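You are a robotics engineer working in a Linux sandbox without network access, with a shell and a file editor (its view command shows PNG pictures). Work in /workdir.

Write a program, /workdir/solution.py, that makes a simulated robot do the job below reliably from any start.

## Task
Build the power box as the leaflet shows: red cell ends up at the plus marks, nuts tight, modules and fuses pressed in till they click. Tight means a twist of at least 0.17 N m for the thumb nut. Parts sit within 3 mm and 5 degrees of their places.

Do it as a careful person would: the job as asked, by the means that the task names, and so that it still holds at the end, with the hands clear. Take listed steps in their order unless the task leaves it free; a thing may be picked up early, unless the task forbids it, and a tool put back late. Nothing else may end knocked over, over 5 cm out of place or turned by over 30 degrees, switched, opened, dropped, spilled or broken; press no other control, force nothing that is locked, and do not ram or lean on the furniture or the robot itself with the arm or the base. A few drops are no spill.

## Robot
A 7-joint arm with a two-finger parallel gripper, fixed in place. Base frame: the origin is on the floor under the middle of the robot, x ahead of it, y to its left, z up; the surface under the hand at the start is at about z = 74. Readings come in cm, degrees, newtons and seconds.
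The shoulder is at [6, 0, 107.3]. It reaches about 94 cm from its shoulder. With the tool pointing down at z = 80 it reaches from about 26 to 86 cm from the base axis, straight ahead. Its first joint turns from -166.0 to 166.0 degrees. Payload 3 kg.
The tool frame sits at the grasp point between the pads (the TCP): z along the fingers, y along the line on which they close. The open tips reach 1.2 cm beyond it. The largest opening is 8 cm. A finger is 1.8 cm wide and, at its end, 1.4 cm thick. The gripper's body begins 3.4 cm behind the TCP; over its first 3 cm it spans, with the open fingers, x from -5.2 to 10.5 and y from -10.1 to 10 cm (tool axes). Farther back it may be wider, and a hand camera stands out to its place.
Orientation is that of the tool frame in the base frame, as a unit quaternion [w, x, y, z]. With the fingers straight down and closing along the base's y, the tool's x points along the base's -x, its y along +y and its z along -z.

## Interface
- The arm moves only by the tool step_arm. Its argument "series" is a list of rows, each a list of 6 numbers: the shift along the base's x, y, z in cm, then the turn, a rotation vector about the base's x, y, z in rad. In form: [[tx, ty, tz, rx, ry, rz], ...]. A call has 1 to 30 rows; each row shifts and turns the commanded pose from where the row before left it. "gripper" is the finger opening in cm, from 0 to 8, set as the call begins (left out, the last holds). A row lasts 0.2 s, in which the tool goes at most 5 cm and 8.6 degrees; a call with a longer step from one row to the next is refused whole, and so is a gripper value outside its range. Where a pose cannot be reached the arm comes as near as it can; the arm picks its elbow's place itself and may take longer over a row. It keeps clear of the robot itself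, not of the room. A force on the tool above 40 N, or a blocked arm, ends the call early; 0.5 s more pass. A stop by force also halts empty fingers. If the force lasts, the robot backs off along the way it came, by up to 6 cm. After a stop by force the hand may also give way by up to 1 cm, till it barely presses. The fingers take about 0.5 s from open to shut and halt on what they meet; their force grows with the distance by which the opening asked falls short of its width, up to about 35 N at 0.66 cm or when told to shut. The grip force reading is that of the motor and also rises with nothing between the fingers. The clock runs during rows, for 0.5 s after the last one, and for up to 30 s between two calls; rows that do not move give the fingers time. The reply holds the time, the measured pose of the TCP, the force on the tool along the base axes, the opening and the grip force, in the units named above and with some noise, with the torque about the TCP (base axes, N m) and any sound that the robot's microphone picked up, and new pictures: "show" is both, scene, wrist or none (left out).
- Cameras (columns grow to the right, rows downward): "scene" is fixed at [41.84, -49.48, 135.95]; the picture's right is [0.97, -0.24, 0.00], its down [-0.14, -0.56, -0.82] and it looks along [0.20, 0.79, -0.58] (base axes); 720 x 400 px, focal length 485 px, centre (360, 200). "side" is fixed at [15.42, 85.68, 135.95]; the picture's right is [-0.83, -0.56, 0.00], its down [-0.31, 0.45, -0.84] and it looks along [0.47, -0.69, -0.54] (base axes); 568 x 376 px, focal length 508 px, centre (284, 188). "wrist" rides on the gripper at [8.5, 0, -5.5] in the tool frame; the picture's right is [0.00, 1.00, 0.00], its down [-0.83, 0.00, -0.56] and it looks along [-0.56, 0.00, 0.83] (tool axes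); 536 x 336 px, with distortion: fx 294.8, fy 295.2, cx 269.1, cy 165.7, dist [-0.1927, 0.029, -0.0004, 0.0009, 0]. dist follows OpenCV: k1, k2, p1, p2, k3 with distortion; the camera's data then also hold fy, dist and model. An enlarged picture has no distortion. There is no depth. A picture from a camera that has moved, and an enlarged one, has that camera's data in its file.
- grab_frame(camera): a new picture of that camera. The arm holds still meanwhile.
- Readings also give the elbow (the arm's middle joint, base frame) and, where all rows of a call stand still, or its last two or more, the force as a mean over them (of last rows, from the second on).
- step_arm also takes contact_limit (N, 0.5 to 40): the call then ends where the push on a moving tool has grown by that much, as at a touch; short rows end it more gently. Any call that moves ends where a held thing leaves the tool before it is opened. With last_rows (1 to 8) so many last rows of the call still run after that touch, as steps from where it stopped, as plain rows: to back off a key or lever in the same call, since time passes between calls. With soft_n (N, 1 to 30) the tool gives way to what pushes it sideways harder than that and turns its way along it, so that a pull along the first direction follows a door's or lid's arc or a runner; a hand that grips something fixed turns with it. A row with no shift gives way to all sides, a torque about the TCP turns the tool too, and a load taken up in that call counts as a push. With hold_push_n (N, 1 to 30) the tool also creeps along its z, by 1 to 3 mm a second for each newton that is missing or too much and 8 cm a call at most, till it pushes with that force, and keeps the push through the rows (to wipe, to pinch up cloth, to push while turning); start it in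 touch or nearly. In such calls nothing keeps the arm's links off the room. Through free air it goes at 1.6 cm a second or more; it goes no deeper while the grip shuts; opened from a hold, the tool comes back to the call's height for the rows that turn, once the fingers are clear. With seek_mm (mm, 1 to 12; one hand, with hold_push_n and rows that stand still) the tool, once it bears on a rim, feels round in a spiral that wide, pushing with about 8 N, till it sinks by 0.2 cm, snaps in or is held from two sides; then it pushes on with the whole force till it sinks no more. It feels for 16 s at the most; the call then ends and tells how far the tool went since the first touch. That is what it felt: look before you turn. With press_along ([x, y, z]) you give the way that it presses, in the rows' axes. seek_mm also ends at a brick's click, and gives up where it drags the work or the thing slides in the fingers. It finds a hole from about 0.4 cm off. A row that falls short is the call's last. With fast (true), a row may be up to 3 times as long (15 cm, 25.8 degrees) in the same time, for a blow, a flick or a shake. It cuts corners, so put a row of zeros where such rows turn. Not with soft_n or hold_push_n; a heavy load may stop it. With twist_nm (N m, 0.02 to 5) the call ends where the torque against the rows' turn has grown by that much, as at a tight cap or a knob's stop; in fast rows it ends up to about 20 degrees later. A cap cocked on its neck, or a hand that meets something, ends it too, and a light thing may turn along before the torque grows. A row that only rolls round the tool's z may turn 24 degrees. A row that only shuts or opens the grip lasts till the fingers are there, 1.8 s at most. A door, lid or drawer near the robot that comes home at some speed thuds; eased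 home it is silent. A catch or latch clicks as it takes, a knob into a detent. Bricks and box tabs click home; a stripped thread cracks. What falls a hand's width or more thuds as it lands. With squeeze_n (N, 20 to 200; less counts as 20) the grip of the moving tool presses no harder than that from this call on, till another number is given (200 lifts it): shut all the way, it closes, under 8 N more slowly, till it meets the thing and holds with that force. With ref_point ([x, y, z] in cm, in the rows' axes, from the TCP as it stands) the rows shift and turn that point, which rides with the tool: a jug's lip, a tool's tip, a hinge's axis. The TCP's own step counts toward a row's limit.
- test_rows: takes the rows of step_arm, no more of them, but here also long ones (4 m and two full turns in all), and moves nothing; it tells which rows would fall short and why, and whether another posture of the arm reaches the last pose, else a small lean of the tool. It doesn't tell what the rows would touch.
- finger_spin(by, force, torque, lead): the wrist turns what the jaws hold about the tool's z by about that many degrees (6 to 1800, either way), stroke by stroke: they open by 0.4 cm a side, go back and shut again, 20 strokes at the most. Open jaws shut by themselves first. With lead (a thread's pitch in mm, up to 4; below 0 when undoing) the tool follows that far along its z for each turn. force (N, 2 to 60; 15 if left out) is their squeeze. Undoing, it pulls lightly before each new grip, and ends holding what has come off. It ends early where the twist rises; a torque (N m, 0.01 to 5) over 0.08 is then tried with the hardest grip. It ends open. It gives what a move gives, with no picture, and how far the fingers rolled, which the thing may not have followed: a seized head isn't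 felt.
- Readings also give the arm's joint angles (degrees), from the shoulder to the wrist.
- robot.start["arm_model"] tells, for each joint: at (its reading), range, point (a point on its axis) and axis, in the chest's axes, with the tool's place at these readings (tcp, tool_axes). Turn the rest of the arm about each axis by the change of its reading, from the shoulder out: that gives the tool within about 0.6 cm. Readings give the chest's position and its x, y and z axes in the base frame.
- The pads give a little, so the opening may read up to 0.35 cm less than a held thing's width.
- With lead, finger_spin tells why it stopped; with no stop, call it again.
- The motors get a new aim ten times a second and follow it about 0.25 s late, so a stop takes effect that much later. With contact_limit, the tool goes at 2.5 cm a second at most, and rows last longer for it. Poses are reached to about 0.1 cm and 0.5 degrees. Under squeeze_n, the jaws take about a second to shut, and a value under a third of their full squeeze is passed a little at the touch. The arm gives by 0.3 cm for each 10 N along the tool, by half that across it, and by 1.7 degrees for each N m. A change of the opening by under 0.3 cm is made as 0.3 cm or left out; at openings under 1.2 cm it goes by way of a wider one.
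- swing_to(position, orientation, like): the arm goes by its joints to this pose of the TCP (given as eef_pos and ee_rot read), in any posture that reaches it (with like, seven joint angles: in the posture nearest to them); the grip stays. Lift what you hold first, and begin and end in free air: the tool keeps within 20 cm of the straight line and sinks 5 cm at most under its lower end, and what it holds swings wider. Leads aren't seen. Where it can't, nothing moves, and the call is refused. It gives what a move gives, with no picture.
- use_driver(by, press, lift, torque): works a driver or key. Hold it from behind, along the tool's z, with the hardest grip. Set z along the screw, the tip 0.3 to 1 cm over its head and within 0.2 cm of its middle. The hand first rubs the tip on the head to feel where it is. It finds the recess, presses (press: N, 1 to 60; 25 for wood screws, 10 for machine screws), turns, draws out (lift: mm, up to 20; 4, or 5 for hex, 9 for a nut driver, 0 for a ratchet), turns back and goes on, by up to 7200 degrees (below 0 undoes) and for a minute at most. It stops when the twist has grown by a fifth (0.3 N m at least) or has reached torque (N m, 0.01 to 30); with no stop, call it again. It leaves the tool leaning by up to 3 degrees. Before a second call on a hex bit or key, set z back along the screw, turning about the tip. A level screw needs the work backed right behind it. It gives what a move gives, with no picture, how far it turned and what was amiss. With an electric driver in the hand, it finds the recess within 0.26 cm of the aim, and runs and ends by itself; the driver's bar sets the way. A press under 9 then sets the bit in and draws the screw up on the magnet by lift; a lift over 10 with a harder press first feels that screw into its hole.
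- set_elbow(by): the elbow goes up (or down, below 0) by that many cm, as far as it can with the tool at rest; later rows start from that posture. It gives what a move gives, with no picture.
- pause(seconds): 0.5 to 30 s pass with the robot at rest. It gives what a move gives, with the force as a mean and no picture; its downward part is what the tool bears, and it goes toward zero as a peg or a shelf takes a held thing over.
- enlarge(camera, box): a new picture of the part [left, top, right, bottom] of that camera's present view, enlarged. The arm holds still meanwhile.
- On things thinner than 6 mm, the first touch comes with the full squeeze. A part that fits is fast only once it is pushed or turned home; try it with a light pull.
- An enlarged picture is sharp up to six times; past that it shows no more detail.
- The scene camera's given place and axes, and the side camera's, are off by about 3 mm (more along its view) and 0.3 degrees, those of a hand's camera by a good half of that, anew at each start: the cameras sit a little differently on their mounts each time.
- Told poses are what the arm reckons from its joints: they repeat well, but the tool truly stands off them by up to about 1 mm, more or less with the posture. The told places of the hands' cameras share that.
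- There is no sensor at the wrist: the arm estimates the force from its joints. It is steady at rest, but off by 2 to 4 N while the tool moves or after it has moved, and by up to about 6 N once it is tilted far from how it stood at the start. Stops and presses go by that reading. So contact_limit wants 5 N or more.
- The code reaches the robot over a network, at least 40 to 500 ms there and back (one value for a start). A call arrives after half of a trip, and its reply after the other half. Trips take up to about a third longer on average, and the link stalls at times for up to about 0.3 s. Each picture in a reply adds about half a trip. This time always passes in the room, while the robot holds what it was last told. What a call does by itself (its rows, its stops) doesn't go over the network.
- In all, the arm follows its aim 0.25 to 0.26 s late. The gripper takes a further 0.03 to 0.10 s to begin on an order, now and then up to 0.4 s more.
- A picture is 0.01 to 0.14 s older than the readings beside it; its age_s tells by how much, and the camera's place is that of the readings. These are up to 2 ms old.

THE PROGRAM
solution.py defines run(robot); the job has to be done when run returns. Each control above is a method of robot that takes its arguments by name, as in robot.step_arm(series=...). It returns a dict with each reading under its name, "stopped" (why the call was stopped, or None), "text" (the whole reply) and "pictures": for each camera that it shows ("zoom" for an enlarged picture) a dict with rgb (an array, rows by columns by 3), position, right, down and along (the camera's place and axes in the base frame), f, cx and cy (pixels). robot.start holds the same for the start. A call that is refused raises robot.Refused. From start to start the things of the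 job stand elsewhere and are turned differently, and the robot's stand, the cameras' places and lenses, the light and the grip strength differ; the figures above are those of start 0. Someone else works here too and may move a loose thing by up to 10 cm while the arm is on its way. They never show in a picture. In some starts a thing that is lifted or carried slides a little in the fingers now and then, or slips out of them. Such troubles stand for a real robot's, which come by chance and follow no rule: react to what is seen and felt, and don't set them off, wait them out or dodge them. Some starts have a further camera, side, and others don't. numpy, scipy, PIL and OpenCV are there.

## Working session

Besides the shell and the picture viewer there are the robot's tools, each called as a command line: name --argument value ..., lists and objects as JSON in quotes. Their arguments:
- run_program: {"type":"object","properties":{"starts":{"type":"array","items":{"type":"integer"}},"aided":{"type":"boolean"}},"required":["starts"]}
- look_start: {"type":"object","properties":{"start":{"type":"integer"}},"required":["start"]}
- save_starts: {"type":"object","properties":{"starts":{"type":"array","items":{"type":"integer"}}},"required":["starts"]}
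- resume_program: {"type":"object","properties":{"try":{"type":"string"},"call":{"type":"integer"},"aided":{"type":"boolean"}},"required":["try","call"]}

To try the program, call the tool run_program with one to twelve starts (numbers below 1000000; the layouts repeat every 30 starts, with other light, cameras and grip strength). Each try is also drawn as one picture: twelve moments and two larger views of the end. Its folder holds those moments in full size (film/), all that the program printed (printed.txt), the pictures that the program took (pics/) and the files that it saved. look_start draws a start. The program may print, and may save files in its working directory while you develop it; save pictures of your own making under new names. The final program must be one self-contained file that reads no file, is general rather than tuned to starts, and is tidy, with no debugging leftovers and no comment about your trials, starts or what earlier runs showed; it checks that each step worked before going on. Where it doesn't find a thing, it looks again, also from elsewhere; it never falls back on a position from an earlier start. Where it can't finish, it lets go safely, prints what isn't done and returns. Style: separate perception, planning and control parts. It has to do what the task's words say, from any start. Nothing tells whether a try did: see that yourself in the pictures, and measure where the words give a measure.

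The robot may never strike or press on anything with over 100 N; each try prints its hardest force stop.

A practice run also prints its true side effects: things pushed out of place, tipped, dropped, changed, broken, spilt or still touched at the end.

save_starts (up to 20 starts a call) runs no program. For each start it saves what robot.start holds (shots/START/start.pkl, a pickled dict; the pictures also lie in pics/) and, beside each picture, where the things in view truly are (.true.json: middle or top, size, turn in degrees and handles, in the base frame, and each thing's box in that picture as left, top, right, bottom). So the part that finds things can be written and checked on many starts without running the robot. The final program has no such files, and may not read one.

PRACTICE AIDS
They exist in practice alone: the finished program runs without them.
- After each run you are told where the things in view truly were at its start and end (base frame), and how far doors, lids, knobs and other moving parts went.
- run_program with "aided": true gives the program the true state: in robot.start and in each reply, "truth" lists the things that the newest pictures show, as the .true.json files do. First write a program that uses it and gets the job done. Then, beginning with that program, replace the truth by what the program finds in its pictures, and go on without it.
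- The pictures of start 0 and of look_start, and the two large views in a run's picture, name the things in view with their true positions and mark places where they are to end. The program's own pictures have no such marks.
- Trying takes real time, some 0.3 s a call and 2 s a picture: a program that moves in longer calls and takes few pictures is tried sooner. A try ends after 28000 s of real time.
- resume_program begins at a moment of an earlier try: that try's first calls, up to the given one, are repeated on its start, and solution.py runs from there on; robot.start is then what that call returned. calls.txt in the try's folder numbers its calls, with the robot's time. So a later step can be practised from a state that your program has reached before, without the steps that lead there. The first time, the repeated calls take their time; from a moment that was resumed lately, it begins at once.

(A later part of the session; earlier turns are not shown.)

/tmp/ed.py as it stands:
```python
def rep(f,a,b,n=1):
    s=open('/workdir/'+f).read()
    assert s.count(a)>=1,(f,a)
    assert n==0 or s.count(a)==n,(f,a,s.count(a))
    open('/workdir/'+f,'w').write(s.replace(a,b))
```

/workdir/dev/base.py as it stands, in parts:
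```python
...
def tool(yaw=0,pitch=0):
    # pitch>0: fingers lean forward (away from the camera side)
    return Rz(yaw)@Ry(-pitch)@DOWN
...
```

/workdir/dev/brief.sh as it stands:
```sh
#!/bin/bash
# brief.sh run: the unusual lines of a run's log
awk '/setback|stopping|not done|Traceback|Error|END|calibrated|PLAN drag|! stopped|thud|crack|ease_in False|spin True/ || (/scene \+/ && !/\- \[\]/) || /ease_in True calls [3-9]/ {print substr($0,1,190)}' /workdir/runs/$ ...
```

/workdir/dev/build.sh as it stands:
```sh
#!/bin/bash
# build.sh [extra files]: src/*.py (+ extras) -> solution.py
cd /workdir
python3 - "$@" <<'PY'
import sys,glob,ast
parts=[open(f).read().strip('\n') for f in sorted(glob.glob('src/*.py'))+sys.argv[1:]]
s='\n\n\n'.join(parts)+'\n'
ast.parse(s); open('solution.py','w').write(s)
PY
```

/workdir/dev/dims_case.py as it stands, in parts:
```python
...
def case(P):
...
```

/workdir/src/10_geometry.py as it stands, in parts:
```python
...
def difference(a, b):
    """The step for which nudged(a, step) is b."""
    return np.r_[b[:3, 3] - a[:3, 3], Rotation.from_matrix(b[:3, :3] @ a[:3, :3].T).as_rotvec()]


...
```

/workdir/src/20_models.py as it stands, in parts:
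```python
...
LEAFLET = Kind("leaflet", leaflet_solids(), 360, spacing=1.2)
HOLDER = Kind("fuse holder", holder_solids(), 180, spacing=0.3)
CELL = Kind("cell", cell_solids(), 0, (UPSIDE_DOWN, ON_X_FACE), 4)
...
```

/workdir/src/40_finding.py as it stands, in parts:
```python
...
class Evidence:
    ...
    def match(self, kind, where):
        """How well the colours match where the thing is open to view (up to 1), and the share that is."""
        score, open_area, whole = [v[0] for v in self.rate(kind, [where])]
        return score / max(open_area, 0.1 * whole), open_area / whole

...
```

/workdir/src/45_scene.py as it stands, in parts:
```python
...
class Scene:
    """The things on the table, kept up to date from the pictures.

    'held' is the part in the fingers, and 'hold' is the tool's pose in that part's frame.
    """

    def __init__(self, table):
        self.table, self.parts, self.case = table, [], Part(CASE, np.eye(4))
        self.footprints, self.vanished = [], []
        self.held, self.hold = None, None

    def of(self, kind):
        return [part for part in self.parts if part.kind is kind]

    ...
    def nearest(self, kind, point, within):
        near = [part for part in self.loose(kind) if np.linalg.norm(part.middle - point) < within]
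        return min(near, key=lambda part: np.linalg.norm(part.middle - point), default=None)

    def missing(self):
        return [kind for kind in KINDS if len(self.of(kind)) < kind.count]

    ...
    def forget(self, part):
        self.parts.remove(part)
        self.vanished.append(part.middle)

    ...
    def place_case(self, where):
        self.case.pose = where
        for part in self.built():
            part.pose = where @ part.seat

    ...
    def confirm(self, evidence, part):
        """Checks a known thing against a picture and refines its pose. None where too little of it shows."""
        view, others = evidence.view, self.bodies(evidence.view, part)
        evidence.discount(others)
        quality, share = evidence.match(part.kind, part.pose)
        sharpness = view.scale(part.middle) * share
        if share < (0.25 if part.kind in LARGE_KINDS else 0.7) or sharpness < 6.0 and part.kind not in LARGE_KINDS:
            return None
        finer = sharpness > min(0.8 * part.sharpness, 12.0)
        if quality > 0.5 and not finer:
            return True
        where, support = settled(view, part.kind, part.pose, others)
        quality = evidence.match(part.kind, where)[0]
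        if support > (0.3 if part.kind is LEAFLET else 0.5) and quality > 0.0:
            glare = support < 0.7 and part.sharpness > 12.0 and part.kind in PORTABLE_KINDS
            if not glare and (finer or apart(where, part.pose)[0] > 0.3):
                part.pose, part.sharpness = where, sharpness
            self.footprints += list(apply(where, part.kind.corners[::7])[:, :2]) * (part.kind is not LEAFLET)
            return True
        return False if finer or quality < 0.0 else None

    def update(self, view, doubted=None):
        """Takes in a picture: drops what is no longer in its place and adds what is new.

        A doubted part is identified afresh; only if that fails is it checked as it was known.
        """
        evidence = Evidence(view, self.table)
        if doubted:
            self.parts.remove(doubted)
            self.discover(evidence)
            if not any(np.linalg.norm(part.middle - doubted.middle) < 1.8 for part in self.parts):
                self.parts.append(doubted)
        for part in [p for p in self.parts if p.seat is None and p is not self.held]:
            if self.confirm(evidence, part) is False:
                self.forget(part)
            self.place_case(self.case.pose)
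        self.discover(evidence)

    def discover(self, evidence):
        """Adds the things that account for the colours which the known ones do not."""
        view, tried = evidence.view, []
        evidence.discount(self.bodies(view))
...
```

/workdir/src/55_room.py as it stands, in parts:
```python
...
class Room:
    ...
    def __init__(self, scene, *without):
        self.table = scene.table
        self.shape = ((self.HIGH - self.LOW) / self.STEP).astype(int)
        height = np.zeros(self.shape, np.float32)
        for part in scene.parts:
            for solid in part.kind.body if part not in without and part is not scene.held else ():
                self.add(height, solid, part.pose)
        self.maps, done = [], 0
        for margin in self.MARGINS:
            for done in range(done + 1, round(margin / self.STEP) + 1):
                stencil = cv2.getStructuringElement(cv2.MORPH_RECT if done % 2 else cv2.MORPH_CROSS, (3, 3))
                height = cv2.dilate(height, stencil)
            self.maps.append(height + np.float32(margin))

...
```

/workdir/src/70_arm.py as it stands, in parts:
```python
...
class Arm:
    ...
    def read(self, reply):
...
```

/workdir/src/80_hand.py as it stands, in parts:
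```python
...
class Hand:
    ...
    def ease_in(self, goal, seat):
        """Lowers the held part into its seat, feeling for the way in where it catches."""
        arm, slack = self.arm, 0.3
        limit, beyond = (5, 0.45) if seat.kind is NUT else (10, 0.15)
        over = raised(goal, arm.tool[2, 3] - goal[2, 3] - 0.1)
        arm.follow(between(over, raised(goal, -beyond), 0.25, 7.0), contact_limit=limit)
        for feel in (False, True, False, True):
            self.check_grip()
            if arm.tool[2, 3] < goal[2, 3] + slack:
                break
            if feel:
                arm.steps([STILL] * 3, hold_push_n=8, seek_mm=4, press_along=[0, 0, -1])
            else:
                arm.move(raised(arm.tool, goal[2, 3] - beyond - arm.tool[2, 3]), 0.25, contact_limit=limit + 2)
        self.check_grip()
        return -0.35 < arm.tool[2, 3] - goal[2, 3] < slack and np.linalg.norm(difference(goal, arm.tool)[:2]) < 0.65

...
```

run_program --starts '[15,16,17,18]' --aided true

```text
start 15: the program ran to its end; ended at 1219 s after 449 calls; force stops 0; side effects: none; picture: runs/038_start15/film.png
truly, at the start (base frame, cm): 
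truly, at the end (base frame, cm): power box case middle [65.9, 4.6, 79.8], turned -88.0 degrees; battery cell middle [63.3, 13.2, 79.0], turned -10.0 degrees; battery cell middle [68.0, 13.2, 79.0], turned -134.0 degrees; battery cell middle [63.6, 7.5, 79.0], turned 135.0 degrees; battery cell middle [68.1, 7.7, 79.0], turned -25.0 degrees; copper link middle [65.6, 13.2, 83.1], turned -88.0 degrees; copper link middle [65.9, 7.7, 83.1], turned -88.0 degrees; clamp plate middle [65.8, 10.4, 84.3], turned -88.0 degrees; thumb nut middle [65.8, 7.6, 85.6], turned -77.0 degrees; thumb nut middle [65.6, 13.2, 85.6], turned -100.0 degrees; yellow fuse middle [62.5, 1.7, 78.2], turned -88.0 degrees; green fuse middle [62.6, -1.8, 78.2], turned 92.0 degrees; orange fuse middle [62.7, -5.3, 78.2], turned 91.0 degrees; usb module middle [69.0, 1.0, 77.5], turned -88.0 degrees; lamp module middle [69.2, -4.4, 77.5], turned -89.0 degrees; fuse holder middle [63.0, -18.5, 75.1], turned -90.0 degrees
the power box is built

start 16: the program ran to its end; ended at 1124 s after 414 calls; force stops 1, the hardest at 40 N; side effects: none; picture: runs/038_start16/film.png
truly, at the start (base frame, cm): power box case middle [65.8, 8.5, 79.8], turned -90.0 degrees; battery cell middle [61.5, 28.3, 77.5], turned 5.0 degrees; battery cell middle [78.7, 20.6, 75.6], turned 94.0 degrees; battery cell middle [62.0, 34.2, 77.5], turned -76.0 degrees; battery cell middle [71.7, 38.0, 77.5], turned -35.0 degrees; copper link middle [51.0, 36.7, 74.6], turned 151.0 degrees; copper link middle [80.2, 1.7, 74.6], turned 138.0 degrees; clamp plate middle [44.9, 25.9, 74.5], turned 82.0 degrees; thumb nut middle [48.2, 12.2, 74.8], turned -115.0 degrees; thumb nut middle [49.4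, 5.6, 74.8], turned -124.0 degrees; yellow fuse middle [56.1, -9.9, 74.4], turned 99.0 degrees; green fuse middle [56.1, -20.5, 74.4], turned -141.0 degrees; orange fuse middle [50.4, -5.5, 76.1], turned -74.0 degrees; usb module middle [80.5, -13.2, 76.0], turned -96.0 degrees; lamp module middle [64.8, -13.6, 76.0], turned -3.0 degrees
truly, at the end (base frame, cm): power box case middle [65.7, 8.6, 79.8], turned -90.0 degrees; battery cell middle [63.4, 17.2, 79.0], turned -11.0 degrees; battery cell middle [63.5, 11.5, 79.0], turned 126.0 degrees; battery cell middle [68.0, 17.1, 79.0], turned -91.0 degrees; battery cell middle [68.0, 11.6, 79.0], turned -50.0 degrees; copper link middle [65.8, 11.6, 83.1], turned 90.0 degrees; copper link middle [65.6, 17.2, 83.1], turned 91.0 degrees; clamp plate middle [65.7, 14.4, 84.3], turned 91.0 degrees; thumb nut middle [65.7, 11.6, 85.6], turned -95.0 degrees; thumb nut middle [65.7, 17.2, 85.6], turned 128.0 degrees; yellow fuse middle [62.2, 5.7, 78.2], turned -89.0 degrees; green fuse middle [62.3, 2.2, 78.2], turned -89.0 degrees; orange fuse middle [62.3, -1.3, 78.2], turned -90.0 degrees; usb module middle [68.7, 4.9, 77.5], turned -91.0 degrees; lamp module middle [68.8, -0.5, 77.5], turned 12.0 degrees; fuse holder middle [51.5, -9.3, 75.1], turned -74.0 degrees
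the power box is built

start 17: the program ran to its end; ended at 1109 s after 451 calls; force stops 1, the hardest at 43 N; side effects: none; picture: runs/038_start17/film.png
truly, at the start (base frame, cm): 
truly, at the end (base frame, cm): power box case middle [64.6, 10.1, 79.8], turned -99.0 degrees; battery cell middle [63.7, 19.1, 79.0], turned -6.0 degrees; battery cell middle [68.2, 18.3, 79.0], turned -86.0 degrees; battery cell middle [62.8, 13.4, 79.0], turned -55.0 degrees; battery cell middle [67.4, 12.7, 79.0], turned 25.0 degrees; copper link middle [66.0, 18.6, 83.1], turned 81.0 degrees; copper link middle [65.1, 13.1, 83.1], turned 80.0 degrees; clamp plate middle [65.6, 15.8, 84.3], turned -99.0 degrees; thumb nut middle [66.0, 18.6, 85.6], turned 21.0 degrees; thumb nut middle [65.1, 13.1, 85.6], turned 39.0 degrees; yellow fuse middle [60.7, 7.9, 78.3], turned -99.0 degrees; green fuse middle [60.1, 4.5, 78.2], turned -99.0 degrees; orange fuse middle [59.6, 1.0, 78.2], turned -100.0 degrees; usb module middle [67.0, 6.0, 77.5], turned -99.0 degrees; lamp module middle [66.1, 0.7, 77.5], turned -155.0 degrees; fuse holder middle [63.0, -13.5, 75.1], turned -90.0 degrees
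setback: the yellow fuse slipped out of the fingers
the power box is built

start 18: the program ran to its end; ended at 1086 s after 401 calls; force stops 0; side effects: none; picture: runs/038_start18/film.png
truly, at the start (base frame, cm): power box case middle [76.8, 11.2, 79.8], turned 88.0 degrees; battery cell middle [62.0, 24.7, 77.5], turned 6.0 degrees; battery cell middle [83.0, 29.8, 75.6], turned 173.0 degrees; battery cell middle [70.1, 30.5, 77.5], turned -104.0 degrees; battery cell middle [69.3, 39.7, 77.5], turned 8.0 degrees; copper link middle [45.9, 25.3, 74.6], turned 110.0 degrees; copper link middle [63.0, 8.2, 74.6], turned 126.0 degrees; clamp plate middle [45.9, 13.4, 74.5], turned 20.0 degrees; thumb nut middle [56.6, 13.3, 74.8], turned -33.0 degrees; thumb nut middle [64.1, 16.9, 74.8], turned 77.0 degrees; yellow fuse middle [80.0, -22.7, 74.4], turned 19.0 degrees; green fuse middle [65.4, -21.0, 74.4], turned 81.0 degrees; orange fuse middle [63.6, -6.1, 76.1], turned -116.0 degrees; usb module middle [75.8, -15.6, 76.0], turned -70.0 degrees; lamp module middle [75.2, -9.1, 76.0], turned -65.0 degrees; fuse holder middle [61.8, -9.7, 75.1], turned -116.0 degrees
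truly, at the end (base frame, cm): power box case middle [76.7, 11.2, 79.8], turned 88.0 degrees; battery cell middle [78.8, 2.5, 79.0], turned -8.0 degrees; battery cell middle [78.8, 8.2, 79.0], turned -149.0 degrees; battery cell middle [74.1, 2.7, 79.0], turned -122.0 degrees; battery cell middle [74.3, 8.3, 79.0], turned -9.0 degrees; copper link middle [76.7, 8.2, 83.1], turned 88.0 degrees; copper link middle [76.5, 2.6, 83.1], turned 88.0 degrees; clamp plate middle [76.5, 5.4, 84.3], turned 88.0 degrees; thumb nut middle [76.6, 8.2, 85.6], turned -102.0 degrees; thumb nut middle [76.4, 2.6, 85.6], turned 36.0 degrees; yellow fuse middle [80.3, 13.8, 78.3], turned -93.0 degrees; green fuse middle [80.4, 17.3, 78.2], turned 88.0 degrees; orange fuse middle [80.5, 20.8, 78.2], turned -92.0 degrees; usb module middle [73.8, 15.0, 77.5], turned 89.0 degrees; lamp module middle [74.0, 20.4, 77.5], turned -37.0 degrees; power box leaflet middle [103.8, 12.6, 87.3], turned -88.0 degrees
the power box is built
```

```bash
cd /workdir && for s in 15 16 17 18; do echo == $s; dev/brief.sh 038_start$s | grep -v "spin True\|sank and\|ease_in True"; grep -c snap runs/038_start$s/log.txt; grep "press" runs/038_start$s/log.txt | tr '\n' ' '; echo; done; grep -B6 -A3 "passed its limit" runs/038_start1[67]/log.txt | cut -c1-220 | sed 's#runs/038_##'
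```

```text
== 15
[11 17s] calibrated [(-8.6, 2.3), (-3.0, -2.3)] table 74.15 [0.08, -0.2, -0.21, -0.02, 0.09, 0.02] sup 0.86 
[15 25s]  scene + [('leaflet', [96.0, 6.0, 87.0]), ('cell', [62.0, 41.0, 76.0])] - [('leaflet', [96.0, 6.0, 87.0])]
[19 33s]  scene + [('fuse holder', [63.0, -19.0, 75.0]), ('orange fuse', [54.0, -4.0, 75.0]), ('thumb nut', [54.0, 4.0, 75.0]), ('green fuse', [68.0, -27.0, 75.0])] - [('fuse holder', [64.0,
[99 210s]  ease_in False calls 3 [-0.09, -0.02, -0.7] [-1.2, -0.9, 0.2]
[315 939s] PLAN drag yellow fuse [68.4, -16.2, 74.6] [8.7, -2.3, 0.0] pitch 0
[449 1218s] END real 1215 cpu 36
5
[218 752s]  press 0.07 clicks 1 [249 806s]  press 0.07 clicks 1 [311 936s]  press -0.01 clicks 1 [385 1090s]  press -0.03 clicks 1 [448 1217s]  press -0.01 clicks 1 
== 16
[11 17s] calibrated [(-8.6, 2.3), (-3.0, -2.3)] table 74.07 [-0.08, 0.04, -0.28, -0.01, -0.03, 0.03] sup 0.85 true-est [0.06, -0.03, -0.04] tilt 0/0 dyaw -0
[409 1118s]    ! stopped in row 1: the force on the tool passed its limit at 40 N (the readings are from after the stop); the commanded pose is now the measured one
[414 1124s] END real 1149 cpu 38
5
[232 781s]  press 0.05 clicks 1 [263 835s]  press 0.02 clicks 1 [288 882s]  press -0.02 clicks 1 [349 1006s]  press -0.02 clicks 1 [413 1122s]  press -0.01 clicks 1 
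== 17
[11 14s] calibrated [(-8.6, 2.3), (-3.0, -2.3)] table 74.08 [0.01, 0.02, -0.02, -0.13, -0.04, -0.2] sup 0.78 
[25 37s]  scene + [] - [('cell', [63.0, 31.0, 78.0])]
[189 676s]  scene + [] - [('fuse holder', [63.0, -14.0, 75.0])]
[218 719s]  scene + [('fuse holder', [63.0, -14.0, 75.0])] - [('green fuse', [51.0, -24.0, 75.0])]
[230 735s]  scene + [] - [('fuse holder', [63.0, -14.0, 75.0])]
[261 786s]  scene + [('fuse holder', [63.0, -14.0, 75.0])] - [('green fuse', [51.0, -24.0, 75.0])]
[299 850s]    ! stopped in row 20: the held thing left the tool; the commanded pose is now the measured one
[299 850s] setback: the yellow fuse slipped out of the fingers
[403 1031s]    ! stopped in row 1: the force on the tool passed its limit at 43 N (the readings are from after the stop); the commanded pose is now the measured one
[451 1109s] END real 1159 cpu 41
5
[215 716s]  press 0.04 clicks 1 [258 783s]  press 0.04 clicks 1 [360 951s]  press 0.09 clicks 1 [407 1034s]  press -0.06 clicks 1 [450 1108s]  press -0.02 clicks 1 
== 18
[11 17s] calibrated [(-8.6, 2.3), (-3.0, -2.3)] table 74.08 [0.02, 0.03, -0.01, -0.11, -0.04, 0.07] sup 0.88 true-est [-0.04, -0.03, -0.05] tilt 0/0 dyaw -0
[23 39s]  scene + [('fuse holder', [62.0, -10.0, 75.0]), ('yellow fuse', [80.0, -23.0, 75.0])] - [('fuse holder', [62.0, -9.0, 75.0])]
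[253 810s]  scene + [] - [('green fuse', [65.0, -21.0, 75.0])]
[401 1085s] END real 1110 cpu 37
5
[250 807s]  press 0.05 clicks 1 [282 864s]  press 0.04 clicks 1 [312 916s]  press -0.02 clicks 1 [355 999s]  press 0.1 clicks 1 [400 1084s]  press -0.02 clicks 1 
start16/log.txt-[394 1089s]  gap 2.81 [1.0, -0.7, 2.4]
start16/log.txt-[397 1094s]  hold: nominal true-est [-0.03, -0.03, 0.14] tilt 0/0 dyaw 0
start16/log.txt-[397 1094s]     tight [-0.03, -0.0, 0.08] [-0.1, -0.1, 0.2] sup 0.98 true-est [-0.01, -0.03, 0.06] tilt 0/0 dyaw 1
start16/log.txt-[397 1094s]    case [0.07, -0.04, -0.0] sup 0.99 true-est [-0.02, 0.08, -0.04] tilt 0/0 dyaw -0
start16/log.txt-[398 1098s]  ease_in True calls 1 [-0.01, 0.05, 0.04] [0.5, -0.1, 4.9]
start16/log.txt-[409 1118s]    ! heard: snap
start16/log.txt:[409 1118s]    ! stopped in row 1: the force on the tool passed its limit at 40 N (the readings are from after the stop); the commanded pose is now the measured one
start16/log.txt-[413 1122s]  press -0.01 clicks 1
start16/log.txt-[413 1122s] in place: the green fuse
start16/log.txt-[414 1124s] the power box is built
--
start17/log.txt-[389 1007s]  gap 2.82 [-0.8, 0.6, -1.0]
start17/log.txt-[391 1011s]  hold: nominal true-est [-0.11, -0.02, 0.06] tilt 0/0 dyaw -0
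start17/log.txt-[391 1011s]     tight [-0.01, -0.0, 0.08] [-0.0, -0.1, 0.1] sup 0.98 true-est [-0.1, -0.01, -0.02] tilt 0/0 dyaw -0
start17/log.txt-[391 1011s]    case [-0.01, 0.01, 0.13] sup 0.48 true-est [0.06, 0.09, -0.05] tilt 0/0 dyaw 0
start17/log.txt-[392 1014s]  ease_in True calls 1 [0.01, 0.01, -0.04] [-5.5, -0.3, 1.4]
start17/log.txt-[403 1031s]    ! heard: snap
start17/log.txt:[403 1031s]    ! stopped in row 1: the force on the tool passed its limit at 43 N (the readings are from after the stop); the commanded pose is now the measured one
start17/log.txt-[407 1034s]  press -0.06 clicks 1
start17/log.txt-[407 1034s] in place: the orange fuse
start17/log.txt-[411 1037s] PLAN green fuse [51.0, -24.3, 74.5] stage [54.0, -24.0] yaw 25>-60 pitch 30>-60 w 2.9 open 4.9 level 5 true-est [-0.02, 0.07, -0.13] tilt 90/90 dyaw 0
```

```bash
cd /workdir && grep -A3 "scene + .*- \[(" runs/038_start17/log.txt runs/038_start18/log.txt | grep "scene\|sup [0-9.]*$" | cut -c1-200 | sed 's#runs/038_##'; python3 dev/t_upd.py 038_start17:25 038_start17:189 038_start17:218 038_start17:230 038_start18:253 036_start12:281
```

```text
start17/log.txt:[25 37s]  scene + [] - [('cell', [63.0, 31.0, 78.0])]
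start17/log.txt-[25 37s]        cell [77.8, 37.2, 81.1] -1 sup 0.97
start17/log.txt-[25 37s]        cell [62.6, 30.6, 81.1] -1 sup 0.73
start17/log.txt-[25 37s]        cell [71.0, 28.9, 74.1] 1 sup 0.86
start17/log.txt:[189 676s]  scene + [] - [('fuse holder', [63.0, -14.0, 75.0])]
start17/log.txt-[189 676s]        fuse holder [63.0, -13.5, 74.1] 1 sup 0.74
start17/log.txt:[218 719s]  scene + [('fuse holder', [63.0, -14.0, 75.0])] - [('green fuse', [51.0, -24.0, 75.0])]
start17/log.txt-[218 719s]        green fuse [52.6, -23.4, 74.5] 0 sup 0.04
start17/log.txt-[228 732s]  scene + [('green fuse', [51.0, -24.0, 75.0])] - []
start17/log.txt:[230 735s]  scene + [] - [('fuse holder', [63.0, -14.0, 75.0])]
start17/log.txt-[230 735s]        fuse holder [63.0, -13.6, 74.1] 1 sup 0.76
start17/log.txt:[261 786s]  scene + [('fuse holder', [63.0, -14.0, 75.0])] - [('green fuse', [51.0, -24.0, 75.0])]
start17/log.txt-[261 786s]        green fuse [52.6, -23.5, 74.5] 0 sup 0.04
start17/log.txt-[271 798s]  scene + [('green fuse', [51.0, -24.0, 75.0])] - []
start18/log.txt:[23 39s]  scene + [('fuse holder', [62.0, -10.0, 75.0]), ('yellow fuse', [80.0, -23.0, 75.0])] - [('fuse holder', [62.0, -9.0, 75.0])]
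start18/log.txt-[23 39s]        fuse holder [62.2, -9.1, 74.1] 1 sup 0.31
start18/log.txt-[23 39s]        fuse holder [62.3, -9.9, 74.1] 1 sup 0.68
start18/log.txt:[253 810s]  scene + [] - [('green fuse', [65.0, -21.0, 75.0])]
start18/log.txt-[253 810s]        green fuse [65.7, -19.4, 74.5] 0 sup 0.45
038_start17:25 doubted None
038_start17:189 doubted None
038_start17:218 doubted None
038_start17:230 doubted None
038_start18:253 doubted None
036_start12:281 doubted None
```

View /workdir/view/a.png

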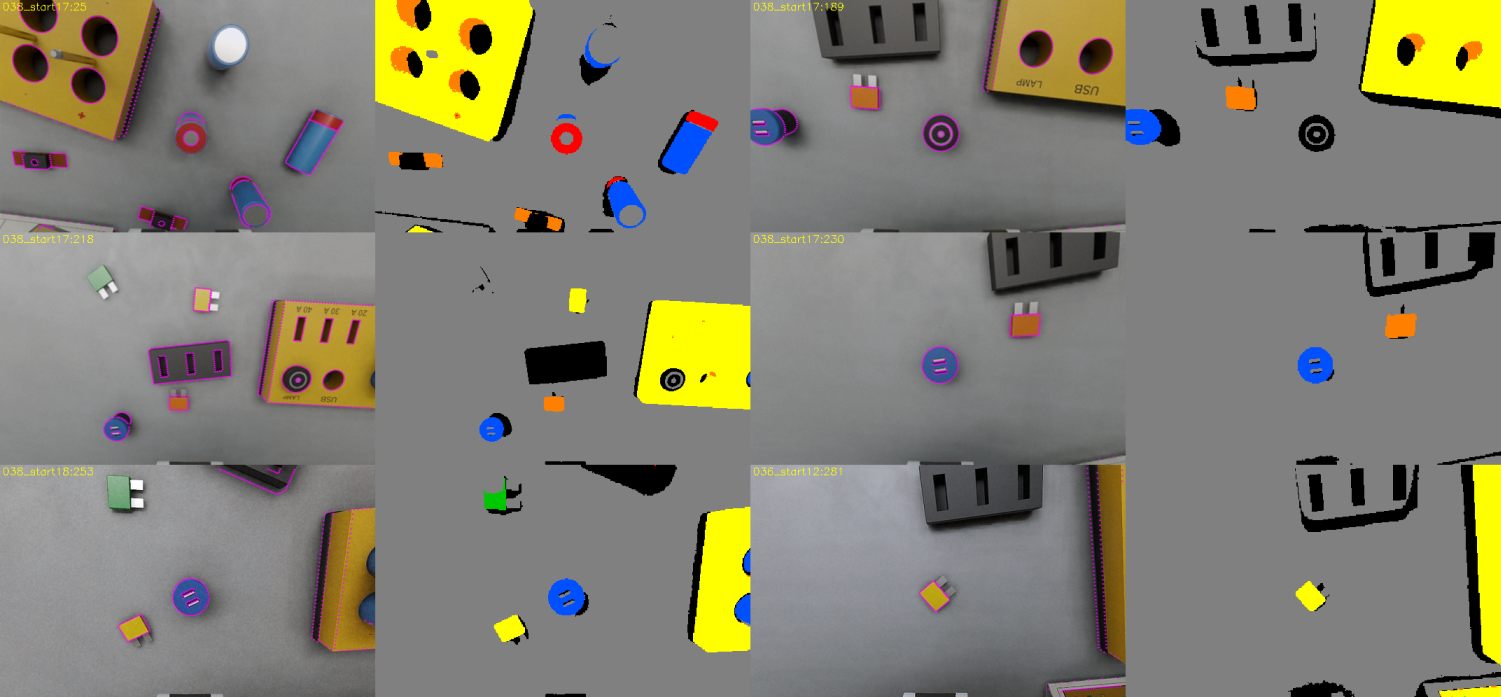

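```bash
cd /workdir && python3 - <<'EOF'
exec(open('/workdir/dev/ed.py').read())
rep('src/45_scene.py','''    'held' is the part in the fingers, and 'hold' is the tool's pose in that part's frame.
''','''    'held' is the part in the fingers, and 'hold' is the tool's pose in that part's frame.
    A thing that a picture fails to show may only be in glare: it stays in 'unconfirmed' till it is found again.
''')
rep('src/45_scene.py','self.footprints, self.vanished = [], []','self.footprints, self.vanished, self.unconfirmed = [], [], []')
rep('src/45_scene.py','''                self.forget(part)
            self.place_case(self.case.pose)
        self.discover(evidence)
''','''                self.forget(part)
                self.unconfirmed.append(part)
            self.place_case(self.case.pose)
        self.discover(evidence)
        self.unconfirmed = [part for part in self.unconfirmed
                            if part.kind in self.missing() and not self.nearest(part.kind, part.middle, 2.0)]
''')
rep('src/55_room.py','for part in scene.parts:','for part in scene.parts + scene.unconfirmed:')
rep('src/45_scene.py','''        quality = evidence.match(part.kind, where)[0]
        if support > (0.3 if part.kind is LEAFLET else 0.5) and quality > 0.0:
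''','''        quality = evidence.match(part.kind, where)[0]
        coloured = quality > 0.0 or part.kind is HOLDER and support > 0.65
        if coloured and support > (0.3 if part.kind is LEAFLET else 0.5):
''')
rep('src/80_hand.py','''        return -0.35 < arm.tool[2, 3] - goal[2, 3] < slack and np.linalg.norm(difference(goal, arm.tool)[:2]) < 0.65''',
'''        off, deepest = difference(goal, arm.tool), 0.35 + seat.proud * (seat.kind is CELL)
        return -deepest < off[2] < slack and np.linalg.norm(off[:2]) < 0.65''')
EOF
dev/build.sh dev/x_log.py; python3 dev/t_upd.py 038_start17:25 038_start17:189 036_start12:281;  awk '/^\[(9[0-9]|10[0-6]) /' runs/038_start15/log.txt | cut -c1-200
```

```text
038_start17:25 doubted None
038_start17:189 doubted None
036_start12:281 doubted None
[90 183s]  hover corr [0.09, 0.0] [np.float64(0.97)] true-est [0.07, 0.13, -0.15] tilt 0/0 dyaw 0
[93 189s]  gap 3.13 [0.7, -0.7, 1.1]
[96 197s]  hold: nominal true-est [-0.05, 0.01, 0.13] tilt 0/0 dyaw 0
[96 197s]     tight [0.05, -0.0, -0.02] [0.0, 0.1, 0.0] sup 0.92 true-est [-0.1, 0.02, 0.15] tilt 0/0 dyaw 0
[96 197s]    case [0.0, 0.04, 0.01] sup 0.71 true-est [0.0, 0.06, -0.13] tilt 0/0 dyaw -0
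[99 210s]    ! stopped in row 3: it sank and bears again, or is held from two sides; the commanded pose is now the measured one
[99 210s]  ease_in False calls 3 [-0.09, -0.02, -0.7] [-1.2, -0.9, 0.2]
[101 213s]  hold: nominal true-est [-0.1, 0.03, 0.17] tilt 1/1 dyaw 0
[101 213s]     tight [-0.0, 0.02, -0.02] [0.1, 0.1, 0.0] sup 0.93 true-est [-0.1, 0.01, 0.19] tilt 1/1 dyaw 0
[101 213s]    case [0.03, 0.01, 0.03] sup 0.72 true-est [-0.03, 0.06, -0.13] tilt 0/0 dyaw -0
[102 217s]  ease_in True calls 1 [-0.02, -0.03, -0.04] [0.2, -0.8, -1.6]
[105 219s]    case [-0.03, 0.01, -0.0] sup 0.94 true-est [0.01, 0.05, -0.13] tilt 0/0 dyaw -0
[105 219s]  inspect [0.01, 0.0] sup 0.93 true-est [0.11, 0.05, -0.16] tilt 0/0 dyaw 0
[105 219s] in place: a cell with its red end up
```

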